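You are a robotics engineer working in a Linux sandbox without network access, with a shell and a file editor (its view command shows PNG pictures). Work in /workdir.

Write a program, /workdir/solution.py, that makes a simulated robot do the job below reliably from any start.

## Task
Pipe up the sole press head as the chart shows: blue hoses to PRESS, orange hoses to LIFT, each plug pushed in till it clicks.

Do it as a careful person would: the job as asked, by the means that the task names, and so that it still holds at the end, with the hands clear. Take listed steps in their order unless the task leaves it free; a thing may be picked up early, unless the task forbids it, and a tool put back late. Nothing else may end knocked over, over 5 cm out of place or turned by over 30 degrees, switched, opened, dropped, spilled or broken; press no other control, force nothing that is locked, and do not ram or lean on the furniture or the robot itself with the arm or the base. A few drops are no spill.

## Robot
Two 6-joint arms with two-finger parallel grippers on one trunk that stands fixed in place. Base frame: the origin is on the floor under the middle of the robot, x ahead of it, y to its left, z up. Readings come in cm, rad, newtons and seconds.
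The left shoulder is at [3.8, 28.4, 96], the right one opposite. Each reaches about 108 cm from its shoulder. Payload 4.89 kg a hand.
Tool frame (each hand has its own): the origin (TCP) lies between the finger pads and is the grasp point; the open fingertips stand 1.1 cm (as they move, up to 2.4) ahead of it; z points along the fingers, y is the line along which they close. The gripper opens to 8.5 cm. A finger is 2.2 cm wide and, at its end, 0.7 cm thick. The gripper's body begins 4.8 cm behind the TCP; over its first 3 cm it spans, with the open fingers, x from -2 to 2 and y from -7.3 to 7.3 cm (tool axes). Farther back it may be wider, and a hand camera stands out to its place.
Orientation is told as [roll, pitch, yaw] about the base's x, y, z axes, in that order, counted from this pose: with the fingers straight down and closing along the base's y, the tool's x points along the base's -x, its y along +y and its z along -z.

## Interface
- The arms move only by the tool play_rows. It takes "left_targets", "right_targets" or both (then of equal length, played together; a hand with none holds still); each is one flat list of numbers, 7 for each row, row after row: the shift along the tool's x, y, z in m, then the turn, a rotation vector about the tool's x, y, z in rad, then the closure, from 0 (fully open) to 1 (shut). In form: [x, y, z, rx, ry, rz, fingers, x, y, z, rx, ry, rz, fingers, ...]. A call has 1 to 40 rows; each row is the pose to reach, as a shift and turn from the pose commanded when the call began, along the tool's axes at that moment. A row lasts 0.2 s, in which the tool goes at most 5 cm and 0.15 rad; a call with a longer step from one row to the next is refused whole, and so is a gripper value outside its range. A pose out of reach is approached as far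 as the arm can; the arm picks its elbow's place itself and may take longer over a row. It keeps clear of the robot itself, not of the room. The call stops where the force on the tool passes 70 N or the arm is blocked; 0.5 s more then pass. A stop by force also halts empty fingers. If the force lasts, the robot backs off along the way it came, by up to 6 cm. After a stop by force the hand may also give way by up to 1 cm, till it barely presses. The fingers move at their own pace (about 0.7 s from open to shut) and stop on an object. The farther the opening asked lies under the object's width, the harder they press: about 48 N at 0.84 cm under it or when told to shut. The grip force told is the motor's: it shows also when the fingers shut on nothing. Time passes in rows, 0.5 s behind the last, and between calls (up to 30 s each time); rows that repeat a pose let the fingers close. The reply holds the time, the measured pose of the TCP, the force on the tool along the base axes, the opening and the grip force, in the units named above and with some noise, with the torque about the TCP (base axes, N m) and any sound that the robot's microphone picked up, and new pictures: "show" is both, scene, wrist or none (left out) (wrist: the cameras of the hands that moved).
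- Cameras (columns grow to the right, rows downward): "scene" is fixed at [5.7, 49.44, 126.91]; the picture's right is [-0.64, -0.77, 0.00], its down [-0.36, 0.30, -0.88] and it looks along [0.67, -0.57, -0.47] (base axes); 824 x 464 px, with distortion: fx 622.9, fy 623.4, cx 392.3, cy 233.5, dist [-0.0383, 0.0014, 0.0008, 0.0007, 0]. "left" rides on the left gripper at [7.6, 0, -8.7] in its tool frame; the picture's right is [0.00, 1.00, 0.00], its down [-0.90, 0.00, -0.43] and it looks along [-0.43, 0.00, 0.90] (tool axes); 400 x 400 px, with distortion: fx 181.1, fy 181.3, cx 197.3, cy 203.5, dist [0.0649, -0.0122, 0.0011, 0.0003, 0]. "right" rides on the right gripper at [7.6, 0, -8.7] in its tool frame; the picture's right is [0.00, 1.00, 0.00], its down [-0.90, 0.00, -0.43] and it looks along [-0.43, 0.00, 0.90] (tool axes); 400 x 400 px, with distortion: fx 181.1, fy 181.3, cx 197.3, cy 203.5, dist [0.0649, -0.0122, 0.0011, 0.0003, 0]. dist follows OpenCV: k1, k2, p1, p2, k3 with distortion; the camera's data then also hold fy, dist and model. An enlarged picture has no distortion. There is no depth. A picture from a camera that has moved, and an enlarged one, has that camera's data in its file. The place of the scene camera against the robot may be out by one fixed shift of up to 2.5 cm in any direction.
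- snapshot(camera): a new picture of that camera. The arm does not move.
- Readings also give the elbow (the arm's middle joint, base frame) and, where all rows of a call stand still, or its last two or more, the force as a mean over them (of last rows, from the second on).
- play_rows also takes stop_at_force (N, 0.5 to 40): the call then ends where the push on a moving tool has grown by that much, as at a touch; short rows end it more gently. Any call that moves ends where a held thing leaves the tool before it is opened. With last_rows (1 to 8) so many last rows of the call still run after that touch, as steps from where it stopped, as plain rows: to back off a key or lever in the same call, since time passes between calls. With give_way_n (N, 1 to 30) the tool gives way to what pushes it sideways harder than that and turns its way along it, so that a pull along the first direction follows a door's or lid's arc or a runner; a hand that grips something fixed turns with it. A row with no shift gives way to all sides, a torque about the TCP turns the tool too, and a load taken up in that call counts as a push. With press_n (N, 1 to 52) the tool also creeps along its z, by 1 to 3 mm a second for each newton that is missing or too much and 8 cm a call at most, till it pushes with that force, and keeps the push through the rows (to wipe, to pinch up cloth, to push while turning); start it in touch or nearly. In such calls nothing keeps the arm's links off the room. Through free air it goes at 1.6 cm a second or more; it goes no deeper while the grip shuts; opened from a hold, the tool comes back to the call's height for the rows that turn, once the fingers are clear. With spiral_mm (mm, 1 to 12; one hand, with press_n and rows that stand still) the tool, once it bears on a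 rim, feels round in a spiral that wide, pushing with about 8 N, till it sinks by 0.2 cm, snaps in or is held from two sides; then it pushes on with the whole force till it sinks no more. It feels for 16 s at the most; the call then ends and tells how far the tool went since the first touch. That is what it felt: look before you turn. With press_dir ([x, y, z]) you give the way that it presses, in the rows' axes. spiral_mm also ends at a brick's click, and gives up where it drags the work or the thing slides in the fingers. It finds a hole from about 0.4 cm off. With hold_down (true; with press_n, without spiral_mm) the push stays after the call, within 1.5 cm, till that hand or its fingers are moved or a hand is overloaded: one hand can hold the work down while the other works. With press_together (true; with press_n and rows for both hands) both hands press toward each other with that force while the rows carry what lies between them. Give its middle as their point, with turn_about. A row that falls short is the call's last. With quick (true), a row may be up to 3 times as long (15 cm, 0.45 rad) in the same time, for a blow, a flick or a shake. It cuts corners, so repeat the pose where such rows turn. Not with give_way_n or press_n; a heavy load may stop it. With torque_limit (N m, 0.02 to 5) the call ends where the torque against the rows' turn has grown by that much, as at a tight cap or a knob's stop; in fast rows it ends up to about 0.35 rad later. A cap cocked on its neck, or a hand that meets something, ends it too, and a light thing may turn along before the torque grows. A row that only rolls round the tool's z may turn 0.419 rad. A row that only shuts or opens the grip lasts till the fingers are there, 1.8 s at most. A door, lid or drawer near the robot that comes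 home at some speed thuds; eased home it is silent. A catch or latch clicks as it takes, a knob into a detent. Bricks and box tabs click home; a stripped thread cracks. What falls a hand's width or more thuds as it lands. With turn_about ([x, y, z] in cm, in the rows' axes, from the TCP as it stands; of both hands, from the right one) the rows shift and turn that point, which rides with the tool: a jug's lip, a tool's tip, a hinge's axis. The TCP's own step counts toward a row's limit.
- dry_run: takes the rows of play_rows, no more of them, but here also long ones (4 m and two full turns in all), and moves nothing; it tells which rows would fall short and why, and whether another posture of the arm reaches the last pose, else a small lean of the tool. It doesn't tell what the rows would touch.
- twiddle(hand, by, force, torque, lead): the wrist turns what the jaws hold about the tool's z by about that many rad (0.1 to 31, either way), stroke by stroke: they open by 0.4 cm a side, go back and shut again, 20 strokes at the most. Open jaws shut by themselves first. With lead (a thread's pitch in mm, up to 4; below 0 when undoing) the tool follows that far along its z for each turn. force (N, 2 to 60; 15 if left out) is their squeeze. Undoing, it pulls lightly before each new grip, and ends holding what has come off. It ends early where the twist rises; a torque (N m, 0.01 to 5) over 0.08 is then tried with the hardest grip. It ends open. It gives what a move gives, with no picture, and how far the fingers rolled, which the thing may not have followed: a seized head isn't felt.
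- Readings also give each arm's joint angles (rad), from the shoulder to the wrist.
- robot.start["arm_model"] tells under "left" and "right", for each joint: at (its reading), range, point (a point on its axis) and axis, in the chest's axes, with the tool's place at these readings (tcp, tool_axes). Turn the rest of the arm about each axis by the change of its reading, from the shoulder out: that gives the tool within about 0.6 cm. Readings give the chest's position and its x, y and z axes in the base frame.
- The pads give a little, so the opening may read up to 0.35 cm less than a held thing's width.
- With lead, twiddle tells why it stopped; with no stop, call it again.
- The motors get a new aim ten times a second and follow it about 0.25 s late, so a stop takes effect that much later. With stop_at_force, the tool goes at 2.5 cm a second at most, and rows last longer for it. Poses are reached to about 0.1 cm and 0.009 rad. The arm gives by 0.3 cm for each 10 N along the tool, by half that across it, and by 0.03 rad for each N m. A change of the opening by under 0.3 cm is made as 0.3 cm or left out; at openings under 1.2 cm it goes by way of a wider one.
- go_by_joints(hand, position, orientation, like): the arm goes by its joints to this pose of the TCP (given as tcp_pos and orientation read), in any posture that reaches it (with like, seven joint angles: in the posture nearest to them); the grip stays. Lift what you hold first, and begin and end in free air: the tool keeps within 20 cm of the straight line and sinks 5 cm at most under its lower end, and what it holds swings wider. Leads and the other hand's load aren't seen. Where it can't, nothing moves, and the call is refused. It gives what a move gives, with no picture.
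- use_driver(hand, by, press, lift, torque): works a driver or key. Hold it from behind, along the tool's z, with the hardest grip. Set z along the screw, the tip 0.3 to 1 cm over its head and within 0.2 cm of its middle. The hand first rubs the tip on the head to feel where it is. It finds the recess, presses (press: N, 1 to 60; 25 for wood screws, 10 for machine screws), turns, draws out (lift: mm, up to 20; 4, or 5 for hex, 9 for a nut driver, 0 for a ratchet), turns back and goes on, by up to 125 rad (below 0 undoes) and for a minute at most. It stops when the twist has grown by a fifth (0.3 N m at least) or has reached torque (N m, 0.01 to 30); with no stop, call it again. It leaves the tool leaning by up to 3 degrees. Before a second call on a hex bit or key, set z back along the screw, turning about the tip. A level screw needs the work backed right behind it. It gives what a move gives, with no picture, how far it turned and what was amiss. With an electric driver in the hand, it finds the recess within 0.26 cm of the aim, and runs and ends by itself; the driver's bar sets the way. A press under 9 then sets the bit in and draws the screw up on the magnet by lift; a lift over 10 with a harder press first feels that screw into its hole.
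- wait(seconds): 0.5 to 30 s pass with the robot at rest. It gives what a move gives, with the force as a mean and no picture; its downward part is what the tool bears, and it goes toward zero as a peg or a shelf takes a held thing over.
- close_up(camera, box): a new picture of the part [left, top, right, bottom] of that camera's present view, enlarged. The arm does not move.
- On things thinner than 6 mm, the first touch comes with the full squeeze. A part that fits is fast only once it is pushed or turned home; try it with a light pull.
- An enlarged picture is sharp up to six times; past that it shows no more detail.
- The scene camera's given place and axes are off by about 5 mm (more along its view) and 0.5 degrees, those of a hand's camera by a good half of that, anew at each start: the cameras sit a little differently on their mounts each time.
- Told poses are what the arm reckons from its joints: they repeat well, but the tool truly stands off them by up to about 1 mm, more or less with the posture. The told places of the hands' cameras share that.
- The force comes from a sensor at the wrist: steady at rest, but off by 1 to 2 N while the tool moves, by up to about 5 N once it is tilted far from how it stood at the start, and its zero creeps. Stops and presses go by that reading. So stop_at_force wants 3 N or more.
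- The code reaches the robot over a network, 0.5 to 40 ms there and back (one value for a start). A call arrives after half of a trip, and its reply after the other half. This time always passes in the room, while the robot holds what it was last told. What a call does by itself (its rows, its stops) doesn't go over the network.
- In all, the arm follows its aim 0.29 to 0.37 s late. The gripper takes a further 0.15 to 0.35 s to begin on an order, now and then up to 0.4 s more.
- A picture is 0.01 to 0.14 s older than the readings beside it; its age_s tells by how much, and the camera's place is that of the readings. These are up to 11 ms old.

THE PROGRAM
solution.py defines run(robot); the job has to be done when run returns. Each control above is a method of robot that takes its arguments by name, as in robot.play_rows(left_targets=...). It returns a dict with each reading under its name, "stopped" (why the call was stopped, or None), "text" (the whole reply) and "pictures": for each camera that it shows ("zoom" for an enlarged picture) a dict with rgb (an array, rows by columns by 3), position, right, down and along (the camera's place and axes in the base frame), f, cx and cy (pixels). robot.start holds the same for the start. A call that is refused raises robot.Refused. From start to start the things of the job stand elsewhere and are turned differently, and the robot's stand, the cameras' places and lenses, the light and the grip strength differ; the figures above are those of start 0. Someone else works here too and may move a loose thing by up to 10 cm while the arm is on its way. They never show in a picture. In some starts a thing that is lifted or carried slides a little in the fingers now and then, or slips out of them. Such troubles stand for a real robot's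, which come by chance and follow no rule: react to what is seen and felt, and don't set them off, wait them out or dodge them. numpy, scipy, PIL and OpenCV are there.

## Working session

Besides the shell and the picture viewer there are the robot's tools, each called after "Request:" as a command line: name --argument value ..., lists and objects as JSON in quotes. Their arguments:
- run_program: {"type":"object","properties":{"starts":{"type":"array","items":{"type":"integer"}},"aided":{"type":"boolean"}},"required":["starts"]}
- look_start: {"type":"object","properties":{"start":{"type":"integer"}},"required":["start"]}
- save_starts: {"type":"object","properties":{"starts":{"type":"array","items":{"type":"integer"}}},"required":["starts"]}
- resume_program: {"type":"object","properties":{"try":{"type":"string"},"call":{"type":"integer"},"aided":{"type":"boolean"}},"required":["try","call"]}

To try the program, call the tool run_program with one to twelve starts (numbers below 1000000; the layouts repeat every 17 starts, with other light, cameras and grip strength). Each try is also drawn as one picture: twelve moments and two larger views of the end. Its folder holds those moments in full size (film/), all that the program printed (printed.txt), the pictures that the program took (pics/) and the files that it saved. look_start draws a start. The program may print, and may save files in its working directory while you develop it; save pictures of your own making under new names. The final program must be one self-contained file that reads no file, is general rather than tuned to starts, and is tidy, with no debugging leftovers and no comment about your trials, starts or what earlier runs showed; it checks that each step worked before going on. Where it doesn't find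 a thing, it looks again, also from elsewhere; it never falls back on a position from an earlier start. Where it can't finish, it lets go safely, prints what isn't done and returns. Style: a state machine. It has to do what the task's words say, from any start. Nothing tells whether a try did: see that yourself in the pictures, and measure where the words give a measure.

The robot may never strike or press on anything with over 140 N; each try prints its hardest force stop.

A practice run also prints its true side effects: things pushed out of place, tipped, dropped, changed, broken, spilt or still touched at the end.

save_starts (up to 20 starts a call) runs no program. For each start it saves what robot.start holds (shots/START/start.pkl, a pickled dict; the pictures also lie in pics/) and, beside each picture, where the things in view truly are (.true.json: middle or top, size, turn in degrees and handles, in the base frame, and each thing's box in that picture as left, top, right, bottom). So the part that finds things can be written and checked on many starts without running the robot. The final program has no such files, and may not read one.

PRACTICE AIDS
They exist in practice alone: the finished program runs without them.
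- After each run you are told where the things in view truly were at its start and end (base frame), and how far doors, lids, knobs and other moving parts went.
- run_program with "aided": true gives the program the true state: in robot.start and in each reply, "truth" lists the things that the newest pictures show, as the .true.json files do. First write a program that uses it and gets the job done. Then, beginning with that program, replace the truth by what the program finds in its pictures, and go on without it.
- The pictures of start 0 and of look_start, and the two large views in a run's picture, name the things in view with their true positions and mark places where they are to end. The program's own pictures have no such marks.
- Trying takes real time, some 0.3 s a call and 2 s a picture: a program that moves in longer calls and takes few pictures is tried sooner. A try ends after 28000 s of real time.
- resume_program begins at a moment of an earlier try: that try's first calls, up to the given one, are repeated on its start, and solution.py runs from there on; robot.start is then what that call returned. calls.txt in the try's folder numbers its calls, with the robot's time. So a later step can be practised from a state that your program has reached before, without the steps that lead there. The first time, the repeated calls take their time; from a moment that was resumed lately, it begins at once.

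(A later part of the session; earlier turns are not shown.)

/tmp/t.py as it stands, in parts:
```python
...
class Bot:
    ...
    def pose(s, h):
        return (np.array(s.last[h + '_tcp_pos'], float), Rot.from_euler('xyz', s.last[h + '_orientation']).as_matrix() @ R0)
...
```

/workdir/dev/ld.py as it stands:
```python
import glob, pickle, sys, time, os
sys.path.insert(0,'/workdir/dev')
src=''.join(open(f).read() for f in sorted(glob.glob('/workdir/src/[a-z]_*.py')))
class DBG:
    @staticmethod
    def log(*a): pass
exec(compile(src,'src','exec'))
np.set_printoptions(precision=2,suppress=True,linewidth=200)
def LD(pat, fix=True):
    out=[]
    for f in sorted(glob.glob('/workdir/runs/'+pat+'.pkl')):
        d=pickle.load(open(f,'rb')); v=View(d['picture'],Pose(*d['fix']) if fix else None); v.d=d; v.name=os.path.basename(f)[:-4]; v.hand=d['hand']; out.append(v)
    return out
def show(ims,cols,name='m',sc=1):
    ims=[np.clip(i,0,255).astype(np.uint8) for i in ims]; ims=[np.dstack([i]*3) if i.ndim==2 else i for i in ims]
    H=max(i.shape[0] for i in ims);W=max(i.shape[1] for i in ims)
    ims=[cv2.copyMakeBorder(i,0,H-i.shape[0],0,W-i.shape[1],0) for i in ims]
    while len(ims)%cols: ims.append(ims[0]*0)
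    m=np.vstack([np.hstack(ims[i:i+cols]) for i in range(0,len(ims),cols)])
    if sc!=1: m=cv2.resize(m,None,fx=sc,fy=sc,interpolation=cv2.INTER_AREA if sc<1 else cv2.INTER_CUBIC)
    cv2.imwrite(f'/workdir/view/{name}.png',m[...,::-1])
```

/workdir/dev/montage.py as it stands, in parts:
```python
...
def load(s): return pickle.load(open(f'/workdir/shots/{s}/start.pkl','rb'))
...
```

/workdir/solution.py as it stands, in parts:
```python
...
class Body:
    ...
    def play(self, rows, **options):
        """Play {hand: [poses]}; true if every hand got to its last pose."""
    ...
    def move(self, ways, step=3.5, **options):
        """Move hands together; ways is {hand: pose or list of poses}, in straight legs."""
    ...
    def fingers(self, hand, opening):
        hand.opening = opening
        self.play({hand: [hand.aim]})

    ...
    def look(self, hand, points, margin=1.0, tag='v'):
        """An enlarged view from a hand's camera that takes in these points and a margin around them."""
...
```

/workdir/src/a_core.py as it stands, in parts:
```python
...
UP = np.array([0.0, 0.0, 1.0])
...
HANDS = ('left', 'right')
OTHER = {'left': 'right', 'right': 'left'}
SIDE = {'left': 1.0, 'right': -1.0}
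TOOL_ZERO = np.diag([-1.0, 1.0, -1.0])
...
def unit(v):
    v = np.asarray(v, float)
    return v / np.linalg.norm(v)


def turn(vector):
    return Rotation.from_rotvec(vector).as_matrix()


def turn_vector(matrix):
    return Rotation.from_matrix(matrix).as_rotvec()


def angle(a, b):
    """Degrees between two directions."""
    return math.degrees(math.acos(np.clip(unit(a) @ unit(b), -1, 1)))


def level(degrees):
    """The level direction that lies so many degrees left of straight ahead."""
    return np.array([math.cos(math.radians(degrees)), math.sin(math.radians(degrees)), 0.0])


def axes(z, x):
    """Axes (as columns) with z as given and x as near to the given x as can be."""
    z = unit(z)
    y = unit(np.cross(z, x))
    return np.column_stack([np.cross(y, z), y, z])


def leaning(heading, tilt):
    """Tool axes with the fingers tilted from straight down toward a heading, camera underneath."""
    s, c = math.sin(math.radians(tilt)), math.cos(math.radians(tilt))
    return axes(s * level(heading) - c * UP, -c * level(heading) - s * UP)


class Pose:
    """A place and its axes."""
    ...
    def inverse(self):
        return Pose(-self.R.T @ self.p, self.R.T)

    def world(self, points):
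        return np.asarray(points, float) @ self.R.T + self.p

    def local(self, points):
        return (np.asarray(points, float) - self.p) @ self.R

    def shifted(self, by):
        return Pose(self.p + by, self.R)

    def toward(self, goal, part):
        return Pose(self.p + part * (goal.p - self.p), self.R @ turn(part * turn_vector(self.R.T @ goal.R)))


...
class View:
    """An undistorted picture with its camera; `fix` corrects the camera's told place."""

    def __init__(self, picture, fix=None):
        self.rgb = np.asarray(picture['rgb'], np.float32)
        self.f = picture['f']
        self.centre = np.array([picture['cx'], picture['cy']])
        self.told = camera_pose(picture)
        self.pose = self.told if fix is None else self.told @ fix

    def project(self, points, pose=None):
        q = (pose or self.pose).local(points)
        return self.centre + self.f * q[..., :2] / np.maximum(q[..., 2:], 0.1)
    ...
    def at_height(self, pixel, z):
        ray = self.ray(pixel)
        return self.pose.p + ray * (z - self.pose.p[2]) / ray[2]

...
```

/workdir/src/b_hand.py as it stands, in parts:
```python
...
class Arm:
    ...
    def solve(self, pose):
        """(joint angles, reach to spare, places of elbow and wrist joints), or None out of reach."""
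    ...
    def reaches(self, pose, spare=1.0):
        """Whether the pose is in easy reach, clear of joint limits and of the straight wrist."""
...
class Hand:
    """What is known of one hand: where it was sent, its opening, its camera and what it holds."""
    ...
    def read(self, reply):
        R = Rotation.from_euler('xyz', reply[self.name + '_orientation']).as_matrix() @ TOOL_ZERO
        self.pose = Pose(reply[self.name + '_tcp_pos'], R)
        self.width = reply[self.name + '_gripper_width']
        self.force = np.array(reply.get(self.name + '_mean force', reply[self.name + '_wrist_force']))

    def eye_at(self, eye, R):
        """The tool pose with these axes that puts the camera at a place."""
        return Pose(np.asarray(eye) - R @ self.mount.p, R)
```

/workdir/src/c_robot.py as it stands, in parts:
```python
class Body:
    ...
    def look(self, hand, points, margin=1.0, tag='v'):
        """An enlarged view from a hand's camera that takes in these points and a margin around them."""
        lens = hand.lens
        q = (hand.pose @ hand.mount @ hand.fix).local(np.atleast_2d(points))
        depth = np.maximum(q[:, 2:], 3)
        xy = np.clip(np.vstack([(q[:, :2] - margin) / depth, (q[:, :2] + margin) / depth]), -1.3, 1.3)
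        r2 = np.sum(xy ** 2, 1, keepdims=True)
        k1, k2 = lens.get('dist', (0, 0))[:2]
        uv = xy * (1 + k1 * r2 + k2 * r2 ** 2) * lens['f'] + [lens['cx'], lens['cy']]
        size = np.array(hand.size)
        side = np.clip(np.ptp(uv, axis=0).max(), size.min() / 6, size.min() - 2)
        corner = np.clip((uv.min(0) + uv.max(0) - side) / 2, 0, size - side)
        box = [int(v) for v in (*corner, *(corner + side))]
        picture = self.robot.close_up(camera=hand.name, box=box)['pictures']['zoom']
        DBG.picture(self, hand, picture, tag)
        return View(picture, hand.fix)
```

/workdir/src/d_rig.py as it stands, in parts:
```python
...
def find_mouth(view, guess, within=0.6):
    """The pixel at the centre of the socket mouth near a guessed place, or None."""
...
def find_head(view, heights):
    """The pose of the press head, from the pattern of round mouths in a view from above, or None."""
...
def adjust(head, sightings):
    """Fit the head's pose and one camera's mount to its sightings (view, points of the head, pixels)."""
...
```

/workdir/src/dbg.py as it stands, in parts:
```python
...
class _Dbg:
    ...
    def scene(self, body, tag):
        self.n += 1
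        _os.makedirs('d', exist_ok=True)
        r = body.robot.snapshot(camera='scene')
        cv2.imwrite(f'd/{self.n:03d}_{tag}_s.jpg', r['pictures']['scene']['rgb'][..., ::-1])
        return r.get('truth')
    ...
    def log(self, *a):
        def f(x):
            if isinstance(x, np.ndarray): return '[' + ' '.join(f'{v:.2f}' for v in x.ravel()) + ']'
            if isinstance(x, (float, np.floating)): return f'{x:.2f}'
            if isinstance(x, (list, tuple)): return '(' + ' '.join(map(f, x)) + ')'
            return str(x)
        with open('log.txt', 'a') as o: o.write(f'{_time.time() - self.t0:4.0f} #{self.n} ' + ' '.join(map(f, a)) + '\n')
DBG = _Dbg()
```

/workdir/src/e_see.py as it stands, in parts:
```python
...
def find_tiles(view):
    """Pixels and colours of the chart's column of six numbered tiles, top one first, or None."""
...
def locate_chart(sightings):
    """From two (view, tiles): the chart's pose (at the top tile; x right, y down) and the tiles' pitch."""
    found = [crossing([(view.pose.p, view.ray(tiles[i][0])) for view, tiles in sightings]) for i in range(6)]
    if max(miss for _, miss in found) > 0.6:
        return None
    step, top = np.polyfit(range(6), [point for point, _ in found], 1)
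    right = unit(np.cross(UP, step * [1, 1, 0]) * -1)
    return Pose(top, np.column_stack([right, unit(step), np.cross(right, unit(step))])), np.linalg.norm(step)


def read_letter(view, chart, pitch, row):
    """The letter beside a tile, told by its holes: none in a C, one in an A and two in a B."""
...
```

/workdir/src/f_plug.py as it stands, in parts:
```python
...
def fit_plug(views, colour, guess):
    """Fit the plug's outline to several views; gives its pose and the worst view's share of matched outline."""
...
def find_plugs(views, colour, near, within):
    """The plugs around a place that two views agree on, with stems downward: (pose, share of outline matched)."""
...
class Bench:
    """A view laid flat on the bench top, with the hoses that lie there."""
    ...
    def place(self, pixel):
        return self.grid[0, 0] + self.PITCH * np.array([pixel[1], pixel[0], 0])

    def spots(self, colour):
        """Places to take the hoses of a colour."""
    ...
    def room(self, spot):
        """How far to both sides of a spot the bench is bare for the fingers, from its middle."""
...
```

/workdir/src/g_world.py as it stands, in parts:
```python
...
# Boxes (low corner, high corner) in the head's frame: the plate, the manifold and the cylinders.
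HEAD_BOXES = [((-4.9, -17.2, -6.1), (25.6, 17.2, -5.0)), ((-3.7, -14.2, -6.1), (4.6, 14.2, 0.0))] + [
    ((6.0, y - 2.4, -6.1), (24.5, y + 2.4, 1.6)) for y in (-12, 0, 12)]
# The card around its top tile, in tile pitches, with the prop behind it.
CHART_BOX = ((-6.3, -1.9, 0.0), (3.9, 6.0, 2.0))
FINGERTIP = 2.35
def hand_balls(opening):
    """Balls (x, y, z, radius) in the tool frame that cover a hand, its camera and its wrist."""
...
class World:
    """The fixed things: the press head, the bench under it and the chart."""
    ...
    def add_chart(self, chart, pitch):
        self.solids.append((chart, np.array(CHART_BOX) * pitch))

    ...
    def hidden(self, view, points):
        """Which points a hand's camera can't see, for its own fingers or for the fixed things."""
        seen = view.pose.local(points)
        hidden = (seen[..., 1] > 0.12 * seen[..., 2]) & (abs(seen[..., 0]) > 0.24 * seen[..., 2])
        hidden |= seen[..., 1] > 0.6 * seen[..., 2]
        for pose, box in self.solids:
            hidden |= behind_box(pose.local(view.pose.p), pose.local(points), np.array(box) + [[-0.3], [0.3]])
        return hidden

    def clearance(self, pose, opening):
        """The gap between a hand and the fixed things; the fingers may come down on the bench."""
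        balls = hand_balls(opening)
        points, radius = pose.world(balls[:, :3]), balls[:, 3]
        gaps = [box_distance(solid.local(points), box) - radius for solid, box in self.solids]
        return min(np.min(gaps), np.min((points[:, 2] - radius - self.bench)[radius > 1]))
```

View /workdir/view/m.png

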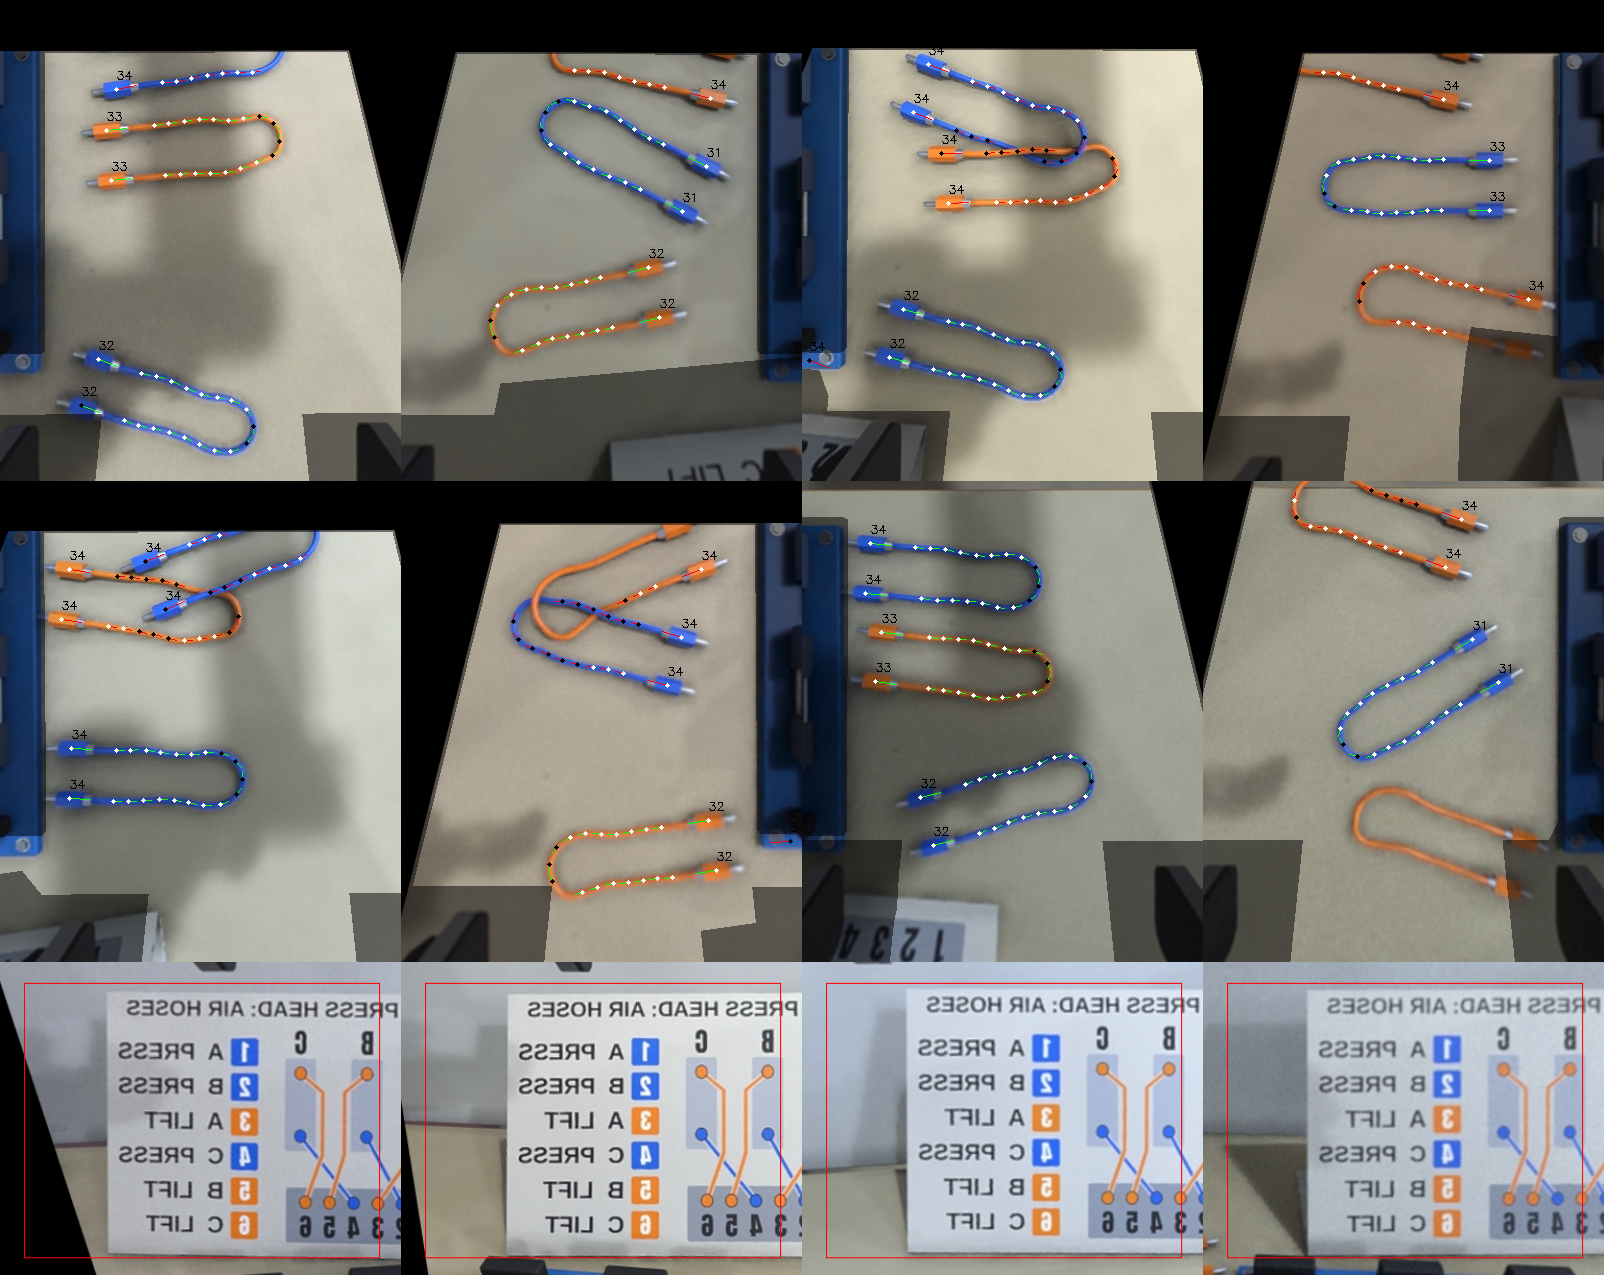

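```bash
cd /workdir/src; python3 - <<'E'
import re
def sub(f,a,b):
    s=open(f).read(); assert a in s,(f,a); open(f,'w').write(s.replace(a,b))
sub('e_see.py',"right = unit(np.cross(UP, step * [1, 1, 0]) * -1)","right = unit(np.cross(UP, step))")
sub('g_world.py',"(25.6, 17.2, -5.0)","(28.7, 17.2, -5.0)")
sub('g_world.py',"(24.5, y + 2.4, 1.6))","(27.5, y + 2.4, 1.6))")
sub('g_world.py',"((-6.3, -1.9, 0.0), (3.9, 6.0, 2.0))","((-6.1, -1.9, 0.0), (4.2, 6.0, 2.0))")
sub('g_world.py','''        seen = view.pose.local(points)
        hidden = (seen[..., 1] > 0.12 * seen[..., 2]) & (abs(seen[..., 0]) > 0.24 * seen[..., 2])
        hidden |= seen[..., 1] > 0.6 * seen[..., 2]
''','''        rays = points - view.pose.p
        rays /= np.linalg.norm(rays, axis=-1, keepdims=True)
        hidden = np.zeros(points.shape[:-1], bool)
        for middle, radius in view.blockers:
            way = middle - view.pose.p
            hidden |= rays @ way > math.sqrt(way @ way - radius ** 2)
''')
sub('a_core.py','''    """An undistorted picture with its camera; `fix` corrects the camera's told place."""

    def __init__(self, picture, fix=None):
''','''    """An undistorted picture with its camera.

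    `fix` corrects the camera's told place; `blockers` are balls (middle, radius) that stand in its view.
    """

    def __init__(self, picture, fix=None, blockers=()):
        self.blockers = blockers
''')
sub('c_robot.py',"        return View(picture, hand.fix)","""        fingers = [(hand.pose.world(ball[:3]), ball[3]) for ball in hand_balls(hand.width) if ball[2] > -8]
        return View(picture, hand.fix, fingers)""")
sub('b_hand.py','''        return Pose(np.asarray(eye) - R @ self.mount.p, R)
''','''        return Pose(np.asarray(eye) - R @ self.mount.p, R)

    def way_to(self, goal, start=None):
        """Poses that lead to a goal without rolling the wrist past its stop."""
        start = start or self.aim
        middle = start.toward(goal, 0.5)
        solved = [self.arm.solve(pose) for pose in (start, middle, goal)]
        if any(found is None for found in solved):
            return [goal]
        first, half, last = (found[0][6] for found in solved)
        if abs(last - first) < 2.6:
            return [goal]
        return [Pose(middle.p, middle.R @ turn(self.arm.mirror * (half - (first + last) / 2) * -UP * ROLLSIGN)), goal]
''')
sub('../dev/ld.py',"v.d=d;","v.blockers=[(Pose(*d['pose']).world(b[:3]),b[3]) for b in hand_balls(d['width']) if b[2]>-8]; v.d=d;")
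E
cd ../dev; python3 - <<'E'
from ld import *
d=pickle.load(open('../shots/0/start.pkl','rb'))
for n in HANDS:
    h=Hand(n,d); print(n,h.arm.mirror,h.arm.solve(h.pose)[0][6],h.arm.solve(Pose(h.pose.p,h.pose.R@turn(.3*UP)))[0][6])
E
```

```text
left -1.0 0.15850994365512208 -0.1414900563448779
right 1.0 0.06889016122695138 0.36889016122695145
```

```bash
cd /workdir/src; sed -i 's/turn(self.arm.mirror \* (half - (first + last) \/ 2) \* -UP \* ROLLSIGN))/turn([0, 0, self.arm.mirror * ((first + last) \/ 2 - half)]))/' b_hand.py
cat > h_job.py <<'E'

# ---------------------------------------------------------------- the job

GRIP_ANGLE = 35.0


def grip_frame(degrees):
    """Where a well-taken plug sits in the tool frame, when it slants so much from the fingers."""
    a = math.radians(degrees)
    along, across = np.array([math.sin(a), 0, math.cos(a)]), np.array([math.cos(a), 0, -math.sin(a)])
    return Pose(np.array([1.1, 0, FINGERTIP]) - 0.8 * along - 0.2 * across, axes(along, across))


class Job(Body):

    def __init__(self, robot):
        super().__init__(robot)
        self.left, self.right = self.hands['left'], self.hands['right']
        self.world = None
        self.todo = []
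        self.done = []

    def go(self, goals, **options):
        return self.move({hand: hand.way_to(goal) for hand, goal in goals.items()}, **options)

    def parked(self, hand):
        return Pose([52, SIDE[hand.name] * 36, 110], TOOL_ZERO)

    # -- survey

    def survey(self):
        for hand in self.hands.values():
            hand.opening = 8.5
        self.go({self.left: self.left.eye_at([68, 3, 110], leaning(0, 8)), self.right: self.parked(self.right)})
        head = find_head(self.look(self.left, [[62, 20, 80], [96, -20, 80]], tag='over'), np.arange(70, 92, 1.0))
        DBG.log('head', head.p)
        self.world = World(head)
        tiles = []
        for hand in (self.left, self.right):
            s = SIDE[hand.name]
            at = self.world.at
            views = []
            for eye, R in ((at(0, s * 3, 32), leaning(0, 12)), (at(-12, s * 2, 27), leaning(0, 32)),
                           (at(6, s * 24, 30), leaning(-s * 80, 32))):
                self.go({hand: hand.eye_at(eye, R), self.hands[OTHER[hand.name]]: self.parked(self.hands[OTHER[hand.name]])})
                views.append(self.look(hand, head.world(MOUTHS), 1.5, tag='cal'))
            hand.head = head
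            for within in (0.9, 0.4):
                sightings = []
                for view in views:
                    view.pose = view.told @ hand.fix
                    pixels = [find_mouth(view, mouth, within) for mouth in hand.head.world(MOUTHS)]
                    seen = [i for i, pixel in enumerate(pixels) if pixel is not None]
                    sightings.append((view, MOUTHS[seen], np.array([pixels[i] for i in seen])))
                hand.head, hand.fix, miss = adjust(hand.head, sightings)
            DBG.log('cal', hand.name, [len(x[1]) for x in sightings], hand.head.p, hand.fix.p, np.degrees(turn_vector(hand.fix.R)), miss * 1000)
            self.go({hand: hand.eye_at(at(2, s * 12, 36), leaning(0, 52))})
            view = self.look(hand, [at(40, 26, 10), at(40, -30, 10)], tag='chart')
            tiles.append((view, find_tiles(view)))
        chart, pitch = locate_chart(tiles)
        self.world = World(self.left.head.toward(self.right.head, 0.5))
        self.world.add_chart(chart, pitch)
        view = self.look(hand, chart.world(np.array([[0, 0, 0], [1.5, 5, 0]]) * pitch), 2.5, tag='list')
        use_of = {colour: use for use, colour in COLOUR_OF.items()}
        self.todo = [(row + 1, (read_letter(view, chart, pitch, row), use_of[tiles[1][1][row][1]])) for row in range(6)]
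        self.todo.sort(key=lambda link: ('BAC'.index(link[1][0]), link[1][1] != 'LIFT'))
        DBG.log('chart', chart.p, self.todo)
        self.go({hand: self.parked(hand)})
        return self.find

    # -- picking a hose off the bench

    def grasps(self, hand, spot, room):
        """(cost, tool pose, opening) of the ways to take a spot."""
        opening = min(3.2, 2 * (room - 0.9))
        if opening < (2.3 if spot.thick else 1.3):
            return
        out = unit((spot.place - hand.arm.base) * [1, 1, 0])
        for lean, sign in itertools.product((0, 8, 15, 22), (-1, 1)):
            R = axes(-UP + math.tan(math.radians(lean)) * out, sign * spot.way)
            roll = abs(R[2, 1])
            if roll > (0.38 if spot.thick else 0.12):
                continue
            low = roll * (opening / 2 + 0.7) + abs(R[2, 0]) * 1.1
            tip = spot.place + R[:, 2] * (self.world.bench + low - spot.place[2]) / R[2, 2]
            pose = Pose(tip - FINGERTIP * R[:, 2], R)
            if not all(hand.arm.reaches(p) for p in (pose, pose.shifted(-8 * R[:, 2]))):
                continue
            if self.world.clearance(pose, opening) < 0.5:
                continue
            cost = 20 * spot.covered + 0.5 * (34 - spot.length) + 3 * (not spot.thick) + 0.15 * lean + 8 * roll + (sign > 0) + 2 * (3.2 - opening)
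            yield cost, pose, opening

    def find(self):
        self.link = self.todo[0]
        self.colour = COLOUR_OF[self.link[1][1]]
        at = self.world.at
        options = []
        for x in (-3, 11):
            for hand in self.hands.values():
                hand.opening = 8.5
            self.go({hand: hand.eye_at(at(x, SIDE[hand.name] * 34, 36), leaning(0, 14)) for hand in self.hands.values()})
            for hand in self.hands.values():
                s = SIDE[hand.name]
                view = self.look(hand, [at(x - 5, s * 17, 0), at(x + 30, s * 52, 0), at(x - 5, s * 52, 0)], tag='bench')
                bench = Bench(view, at(x + 13, s * 36, 0), (21, 24), self.world.hidden)
                options += [(cost, hand, spot, pose, opening) for spot in bench.spots(self.colour)
                            for cost, pose, opening in self.grasps(hand, spot, bench.room(spot))]
            if options and min(option[0] for option in options) < 10:
                break
        cost, self.holder, self.spot, self.grasp, opening = min(options, key=lambda option: option[0])
        self.holder.opening = opening
        DBG.log('pick', self.link, self.holder.name, cost, self.spot.place, self.spot.thick, self.spot.length, self.grasp.R[:, 2])
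        return self.pick

    def pick(self):
        hand, spot = self.holder, self.spot
        other = self.hands[OTHER[hand.name]]
        self.go({hand: self.grasp.shifted(-9 * self.grasp.R[:, 2] + 3 * UP), other: self.parked(other)})
        view = self.look(hand, spot.place, 7, tag='pick')
        bench = Bench(view, spot.place * [1, 1, 0] + self.world.bench * UP, 9, self.world.hidden)
        near = [s for s in bench.spots(self.colour) if s.thick == spot.thick and np.linalg.norm(s.place - spot.place) < 1.5]
        DBG.log('  near', [(s.place, s.way) for s in near], spot.way)
        pose = self.grasp
        down = pose.R[:, 2]
        self.go({hand: pose.shifted(-1.2 * down)})
        self.move({hand: pose.shifted(0.6 * down)}, step=0.3, stop_at_force=4)
        DBG.log('  touch', (hand.pose.p - pose.p) @ down, self.reply['stopped'] is not None, hand.force)
        self.move({hand: hand.pose.shifted(0.2 * UP)})
        self.fingers(hand, 0)
        DBG.log('  width', hand.width, hand.force)
        self.station = self.choose_station(hand)
        self.move({hand: hand.aim.shifted(14 * UP - 6 * down * [1, 1, 0])}, step=2.5)
        self.move({hand: hand.aim.shifted(16 * UP)}, step=2.5)
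        heading = -SIDE[hand.name] * 65
        R = leaning(heading, 20)
        if pose.R[:, 0] @ spot.way > 0:
            R = R @ turn([0, 0, math.pi])
        self.go({hand: Pose(self.station - 7.5 * level(heading) + (spot.length - 4) * UP, R)}, step=2.5)
        return self.take_end

    def choose_station(self, hand):
        s = SIDE[hand.name]
        far = self.hands[OTHER[hand.name]]
        for x in range(8, -6, -1):
            station = self.world.at(x, s * 28, 10)
            if far.arm.reaches(Pose(station, leaning(s * 48, 32)), 4):
                break
        self.near = hand
        return station

    # -- taking the hanging end

    def take_end(self):
        holder = self.holder
        hand = self.hands[OTHER[holder.name]]
        s = SIDE[self.near.name]
        heading = -s * 65 if hand is self.near else s * 48
        hand.opening = 4.5
        views = []
        for aside in (-7, 7):
            eye = self.station - 20 * level(heading) + aside * level(heading + 90) * -s + 14 * UP
            self.go({hand: hand.eye_at(eye, leaning(heading, 45))})
            if not views:
                self.wait(2.5)
            views.append(self.look(hand, self.station, 9, tag='hang'))
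        plugs = find_plugs(views, self.colour, self.station, 12)
        DBG.log('hang', hand.name, self.station, [(p.p - self.station, p.R[:, 2], m) for p, m in plugs])
        plugs = [p for p, _ in plugs if p.p[2] > self.world.bench + 3.5]
        plug = min(plugs, key=lambda p: p.p[2])
        def grip(plug):
            return Pose(plug.p, axes(plug.R[:, 2], -level(heading))) @ grip_frame(GRIP_ANGLE).inverse()
        self.go({hand: grip(plug).shifted(-5 * level(heading) + 1.0 * UP)})
        views.append(self.look(hand, plug.p, 3.5, tag='pre'))
        better, match = fit_plug(views, self.colour, plug)
        DBG.log('  pre', better.p - plug.p, better.R[:, 2], match, 'tilt', angle(grip(better).R[:, 2], -UP))
        self.move({hand: grip(better)}, step=1.5)
        self.look(hand, better.p, 3.0, tag='at')
        self.fingers(hand, 0)
        hand.plug = grip_frame(GRIP_ANGLE)
        self.look(hand, better.p, 3.0, tag='held')
        DBG.scene(self, 'took')
        DBG.log('  width', hand.width)
        return self.carry if holder.plug else self.pass_over

    def pass_over(self):
        old = self.holder
        hand = self.hands[OTHER[old.name]]
        s = SIDE[old.name]
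        heading = s * 48
        high = Pose(self.station - 7 * level(heading) + 23 * UP, leaning(heading, 65))
        aside = Pose(self.station + 15 * level(s * 100) + 16 * UP, old.aim.R)
        self.move({old: [aside.shifted(5 * UP), aside], hand: [hand.aim.shifted(3 * UP), high]}, step=2.5)
        DBG.scene(self, 'pass')
        self.fingers(old, 4.5)
        self.go({old: Pose(self.station - 16 * level(-s * 65) + 16 * UP, leaning(-s * 65, 45))})
        self.holder = hand
        return self.take_end

    # -- plugging in

    def over(self, hand, socket, heading, height):
        """The tool pose that holds the hand's plug upright with its tip at a height over a mouth."""
        mouth = hand.head.world(SOCKETS[socket])
        return Pose(mouth + (height + TIP[2]) * UP, axes(-UP, -level(heading))) @ hand.plug.inverse()

    def carry(self):
        port, inlet = self.link
        outer = self.left if inlet[0] == 'A' or (inlet[0] == 'B' and port >= 4) else self.right
        inner = self.hands[OTHER[outer.name]]
        s = SIDE[outer.name]
        self.ends = [(outer, inlet, -s * 90), (inner, port, s * 10)]
        far, near = self.hands[OTHER[self.near.name]], self.near
        k = SIDE[near.name]
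        middle = self.station + 20 * UP
        def held(hand, place, heading):
            return Pose(place, axes(-UP, -level(heading))) @ hand.plug.inverse()
        self.move({near: [near.aim.shifted(8 * level(k * 110) + 4 * UP), held(near, middle + 9 * level(k * 85), -k * 65)],
                   far: [far.aim, held(far, middle - 9 * level(k * 85), k * 48)]}, step=2.5)
        DBG.scene(self, 'both')
        first = self.over(outer, inlet, -s * 90, 18)
        mouth = outer.head.world(SOCKETS[inlet])
        wait = held(inner, mouth + 16 * level(-s * 135) + 22 * UP, s * 10)
        self.move({outer: first, inner: wait}, step=2.5)
        DBG.scene(self, 'over')
        self.move({outer: self.over(outer, inlet, -s * 90, 5), inner: wait.shifted(-8 * UP)}, step=2.5)
        self.look(inner, (outer.pose @ outer.plug).p, 3.5, tag='cross')
        return self.insert

    def insert(self):
        hand, socket, heading = self.ends.pop(0)
        if not self.ends:
            self.move({hand: self.over(hand, socket, heading, 12)}, step=2.5)
            self.move({hand: self.over(hand, socket, heading, 5)}, step=2.5)
        mouth = hand.head.world(SOCKETS[socket])
        view = self.look(hand, mouth, 2, tag='mouth')
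        pixel = find_mouth(view, mouth, 0.5)
        DBG.log('insert', hand.name, socket, 'mouth', pixel is not None and view.at_height(pixel, mouth[2]) - mouth, hand.width)
        self.move({hand: self.over(hand, socket, heading, 0.6)}, step=2)
        self.look(hand, mouth + 1.5 * UP, 3.5, tag='hover')
        f0 = hand.force
        def tip():
            return (hand.pose @ hand.plug).world(TIP) - mouth
        self.move({hand: self.over(hand, socket, heading, -1.4)}, step=0.25, stop_at_force=5)
        DBG.log('  down', tip(), hand.force - f0, self.reply['stopped'])
        way = [float(v) for v in hand.aim.R.T @ -UP]
        if tip()[2] > -0.25:
            self.play({hand: [hand.aim] * 3}, press_n=12, spiral_mm=4, press_dir=way)
            DBG.log('  spiral', tip(), hand.force - f0, self.reply['stopped'], DBG.extra(self.reply))
        for force in (20, 32, 45):
            self.play({hand: [hand.aim] * 6}, press_n=force, press_dir=way)
            DBG.log('  press', force, tip(), hand.force - f0, self.reply['stopped'], DBG.extra(self.reply))
            if 'click' in self.reply['text']:
                break
        self.look(hand, mouth + 1.5 * UP, 3.5, tag='pressed')
        self.fingers(hand, 3.0)
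        DBG.log('  open', tip(), hand.force - f0)
        hand.plug = None
        back = hand.aim.shifted(-5 * level(heading) + 2 * UP)
        self.move({hand: back}, step=2)
        self.look(hand, mouth + 1.5 * UP, 3.5, tag='left')
        self.move({hand: back.shifted(-6 * level(heading) + 18 * UP)}, step=3)
        DBG.scene(self, 'in')
        if self.ends:
            self.go({hand: self.parked(hand)})
            return self.insert
        self.done.append(self.todo.pop(0))
        self.go({self.left: self.left.eye_at(self.world.at(0, 3, 38), leaning(0, 12)), self.right: self.parked(self.right)})
        self.look(self.left, self.world.head.world(MOUTHS), 7, tag='top')
        self.go({self.left: self.parked(self.left)})
        DBG.scene(self, 'after')
        return self.find if self.todo and len(self.done) < DBG.limit else None


def run(robot):
    job = Job(robot)
    state = job.survey
    while state:
        state = state()
E
cat >> dbg.py <<'E'
DBG.limit = 2
DBG.extra = lambda r: [l for l in r['text'].split('\n') if not l.startswith(('t:', 'left_', 'right_', 'chest', 'left joints', 'right joints'))] + [k for k in r if not k.startswith(('left', 'right', 'chest')) and k not in ('t', 'text', 'stopped', 'pictures')]
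E
cat > ../dev/build.sh <<'E'
#!/bin/bash
cd /workdir/src; cat a_core.py dbg.py [b-z]_*.py > ../solution.py; python3 -m py_compile ../solution.py; rm -rf ../__pycache__
E
chmod +x ../dev/build.sh; ../dev/build.sh
```

```text
(no output)
```

Request:
run_program --starts '[0]'

```text
start 0: the program crashed; ended at 80 s after 54 calls; force stops 0; side effects: air orange1 b is still touched; air orange1 hose is still touched; air orange1 a does not stay where it was left; picture: runs/008_start0/film.png
truly, at the start (base frame, cm): blue air hose middle [64.7, 34.2, 74.4]; blue hose plug middle [63.7, 23.6, 74.7], turned -111.0 degrees; blue hose plug middle [68.6, 24.2, 74.7], turned -36.0 degrees; blue air hose middle [73.5, -32.6, 74.4]; blue hose plug middle [75.9, -22.3, 74.7], turned -147.0 degrees; blue hose plug middle [80.4, -24.5, 74.7], turned -70.0 degrees; orange air hose middle [74.2, 33.8, 74.4]; orange hose plug middle [72.7, 23.2, 74.7], turned -39.0 degrees; orange hose plug middle [77.7, 23.7, 74.7], turned -59.0 degrees; blue air hose middle [100.9, 31.3, 74.4]; blue hose plug middle [95.2, 22.3, 74.7], turned -138.0 degrees; blue hose plug middle [99.9, 20.7, 74.7], turned -63.0 degrees; orange air hose middle [64.3, -31.3, 74.4]; orange hose plug middle [64.2, -20.6, 74.7], turned -60.0 degrees; orange hose plug middle [69.1, -21.8, 74.7], turned -85.0 degrees; orange air hose middle [90.2, -37.3, 74.4]
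truly, at the end (base frame, cm): blue air hose middle [64.7, 34.2, 74.4]; blue hose plug middle [63.7, 23.6, 74.7], turned -111.0 degrees; blue hose plug middle [68.6, 24.2, 74.7], turned -36.0 degrees; blue air hose middle [73.5, -32.6, 74.4]; blue hose plug middle [75.9, -22.3, 74.7], turned -147.0 degrees; blue hose plug middle [80.4, -24.5, 74.7], turned -70.0 degrees; orange air hose middle [65.1, 26.0, 100.7]; orange hose plug middle [66.0, 27.5, 84.1], turned -115.0 degrees; orange hose plug middle [73.1, 24.2, 105.1], turned -106.0 degrees; blue air hose middle [100.9, 31.3, 74.4]; blue hose plug middle [95.2, 22.3, 74.7], turned -138.0 degrees; blue hose plug middle [99.9, 20.7, 74.7], turned -63.0 degrees; orange air hose middle [64.3, -31.3, 74.4]; orange hose plug middle [64.2, -20.6, 74.7], turned -60.0 degrees; orange hose plug middle [69.1, -21.8, 74.7], turned -85.0 degrees; orange air hose middle [90.2, -37.3, 74.4]
Traceback (most recent call last):
  File "solution.py", line 1050, in run
    state = state()
  File "solution.py", line 941, in take_end
    plug = min(plugs, key=lambda p: p.p[2])
ValueError: min() iterable argument is empty
```

```bash
cd /workdir/runs; cat $(ls -d 0* | tail -1)/log.txt
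```

```text
   3 #1 head [67.98 -0.22 80.00]
  13 #4 cal left (12 11 11) [68.57 0.00 80.10] [0.04 0.32 0.38] [-0.22 0.02 0.32] 0.11
  31 #8 cal right (11 11 11) [68.58 -0.10 80.22] [0.10 -0.00 0.47] [0.21 -0.20 -0.25] 0.21
  36 #10 chart [112.94 -15.22 94.70] ((5 (B LIFT)) (2 (B PRESS)) (3 (A LIFT)) (1 (A PRESS)) (6 (C LIFT)) (4 (C PRESS)))
  43 #12 pick (5 (B LIFT)) left 0.55 [72.69 23.68 74.76] True 32.90 [0.00 -0.00 -1.00]
  47 #13   near (([72.59 24.14 74.76] [-0.10 0.99 0.00])) [-0.09 1.00 0.00]
  51 #13   touch 0.05 True [-0.20 0.20 0.30]
  53 #13   width 1.61 [0.30 -0.10 -0.81]
  97 #15 hang right [76.63 27.94 84.06] (([-0.46 -1.51 -1.12] [-0.12 -0.01 -0.99] 0.71))
 100 #16   pre [0.03 0.02 -0.11] [-0.10 0.01 -0.99] 0.54 tilt 32.06
 108 #19   width 1.47
 154 #22 hang left [76.63 27.94 84.06] ()
```

```bash
cd /workdir; ls; ls src dev runs; wc -l src/*; cat dev/build.sh; ls runs/008_start0 runs/008_start0/d
```

```text
dev
pics
runs
shots
solution.py
src
start0
view
dev:
base.py
build.sh
e1.py
e2.py
e3.py
e4.py
e5.py
geo.py
kin.py
ld.py
mont.py
montage.py
t1.py
t2.py
t3.py
t4.py
t5.py
tab.py
vs.py

runs:
002_start0
003_start0
004_start0
005_start0
006_start0
007_start0
007_start14
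007_start2
007_start9
008_start0

src:
a_core.py
b_hand.py
c_robot.py
d_rig.py
dbg.py
e_see.py
f_plug.py
g_world.py
h_job.py
  136 src/a_core.py
   89 src/b_hand.py
   71 src/c_robot.py
   93 src/d_rig.py
   31 src/dbg.py
   94 src/e_see.py
  187 src/f_plug.py
   70 src/g_world.py
  279 src/h_job.py
 1050 total
#!/bin/bash
cd /workdir/src; cat a_core.py dbg.py [b-z]_*.py > ../solution.py; python3 -m py_compile ../solution.py; rm -rf ../__pycache__
runs/008_start0:
calls.txt
d
film
film.png
log.txt
pics
printed.txt
solution.py

runs/008_start0/d:
001_over_l.jpg
001_over_l.pkl
002_cal_l.jpg
002_cal_l.pkl
003_cal_l.jpg
003_cal_l.pkl
004_cal_l.jpg
004_cal_l.pkl
005_chart_l.jpg
005_chart_l.pkl
006_cal_r.jpg
006_cal_r.pkl
007_cal_r.jpg
007_cal_r.pkl
008_cal_r.jpg
008_cal_r.pkl
009_chart_r.jpg
009_chart_r.pkl
010_list_r.jpg
010_list_r.pkl
011_bench_l.jpg
011_bench_l.pkl
012_bench_r.jpg
012_bench_r.pkl
013_pick_l.jpg
013_pick_l.pkl
014_hang_r.jpg
014_hang_r.pkl
015_hang_r.jpg
015_hang_r.pkl
016_pre_r.jpg
016_pre_r.pkl
017_at_r.jpg
017_at_r.pkl
018_held_r.jpg
018_held_r.pkl
019_took_s.jpg
020_pass_s.jpg
021_hang_l.jpg
021_hang_l.pkl
022_hang_l.jpg
022_hang_l.pkl
```

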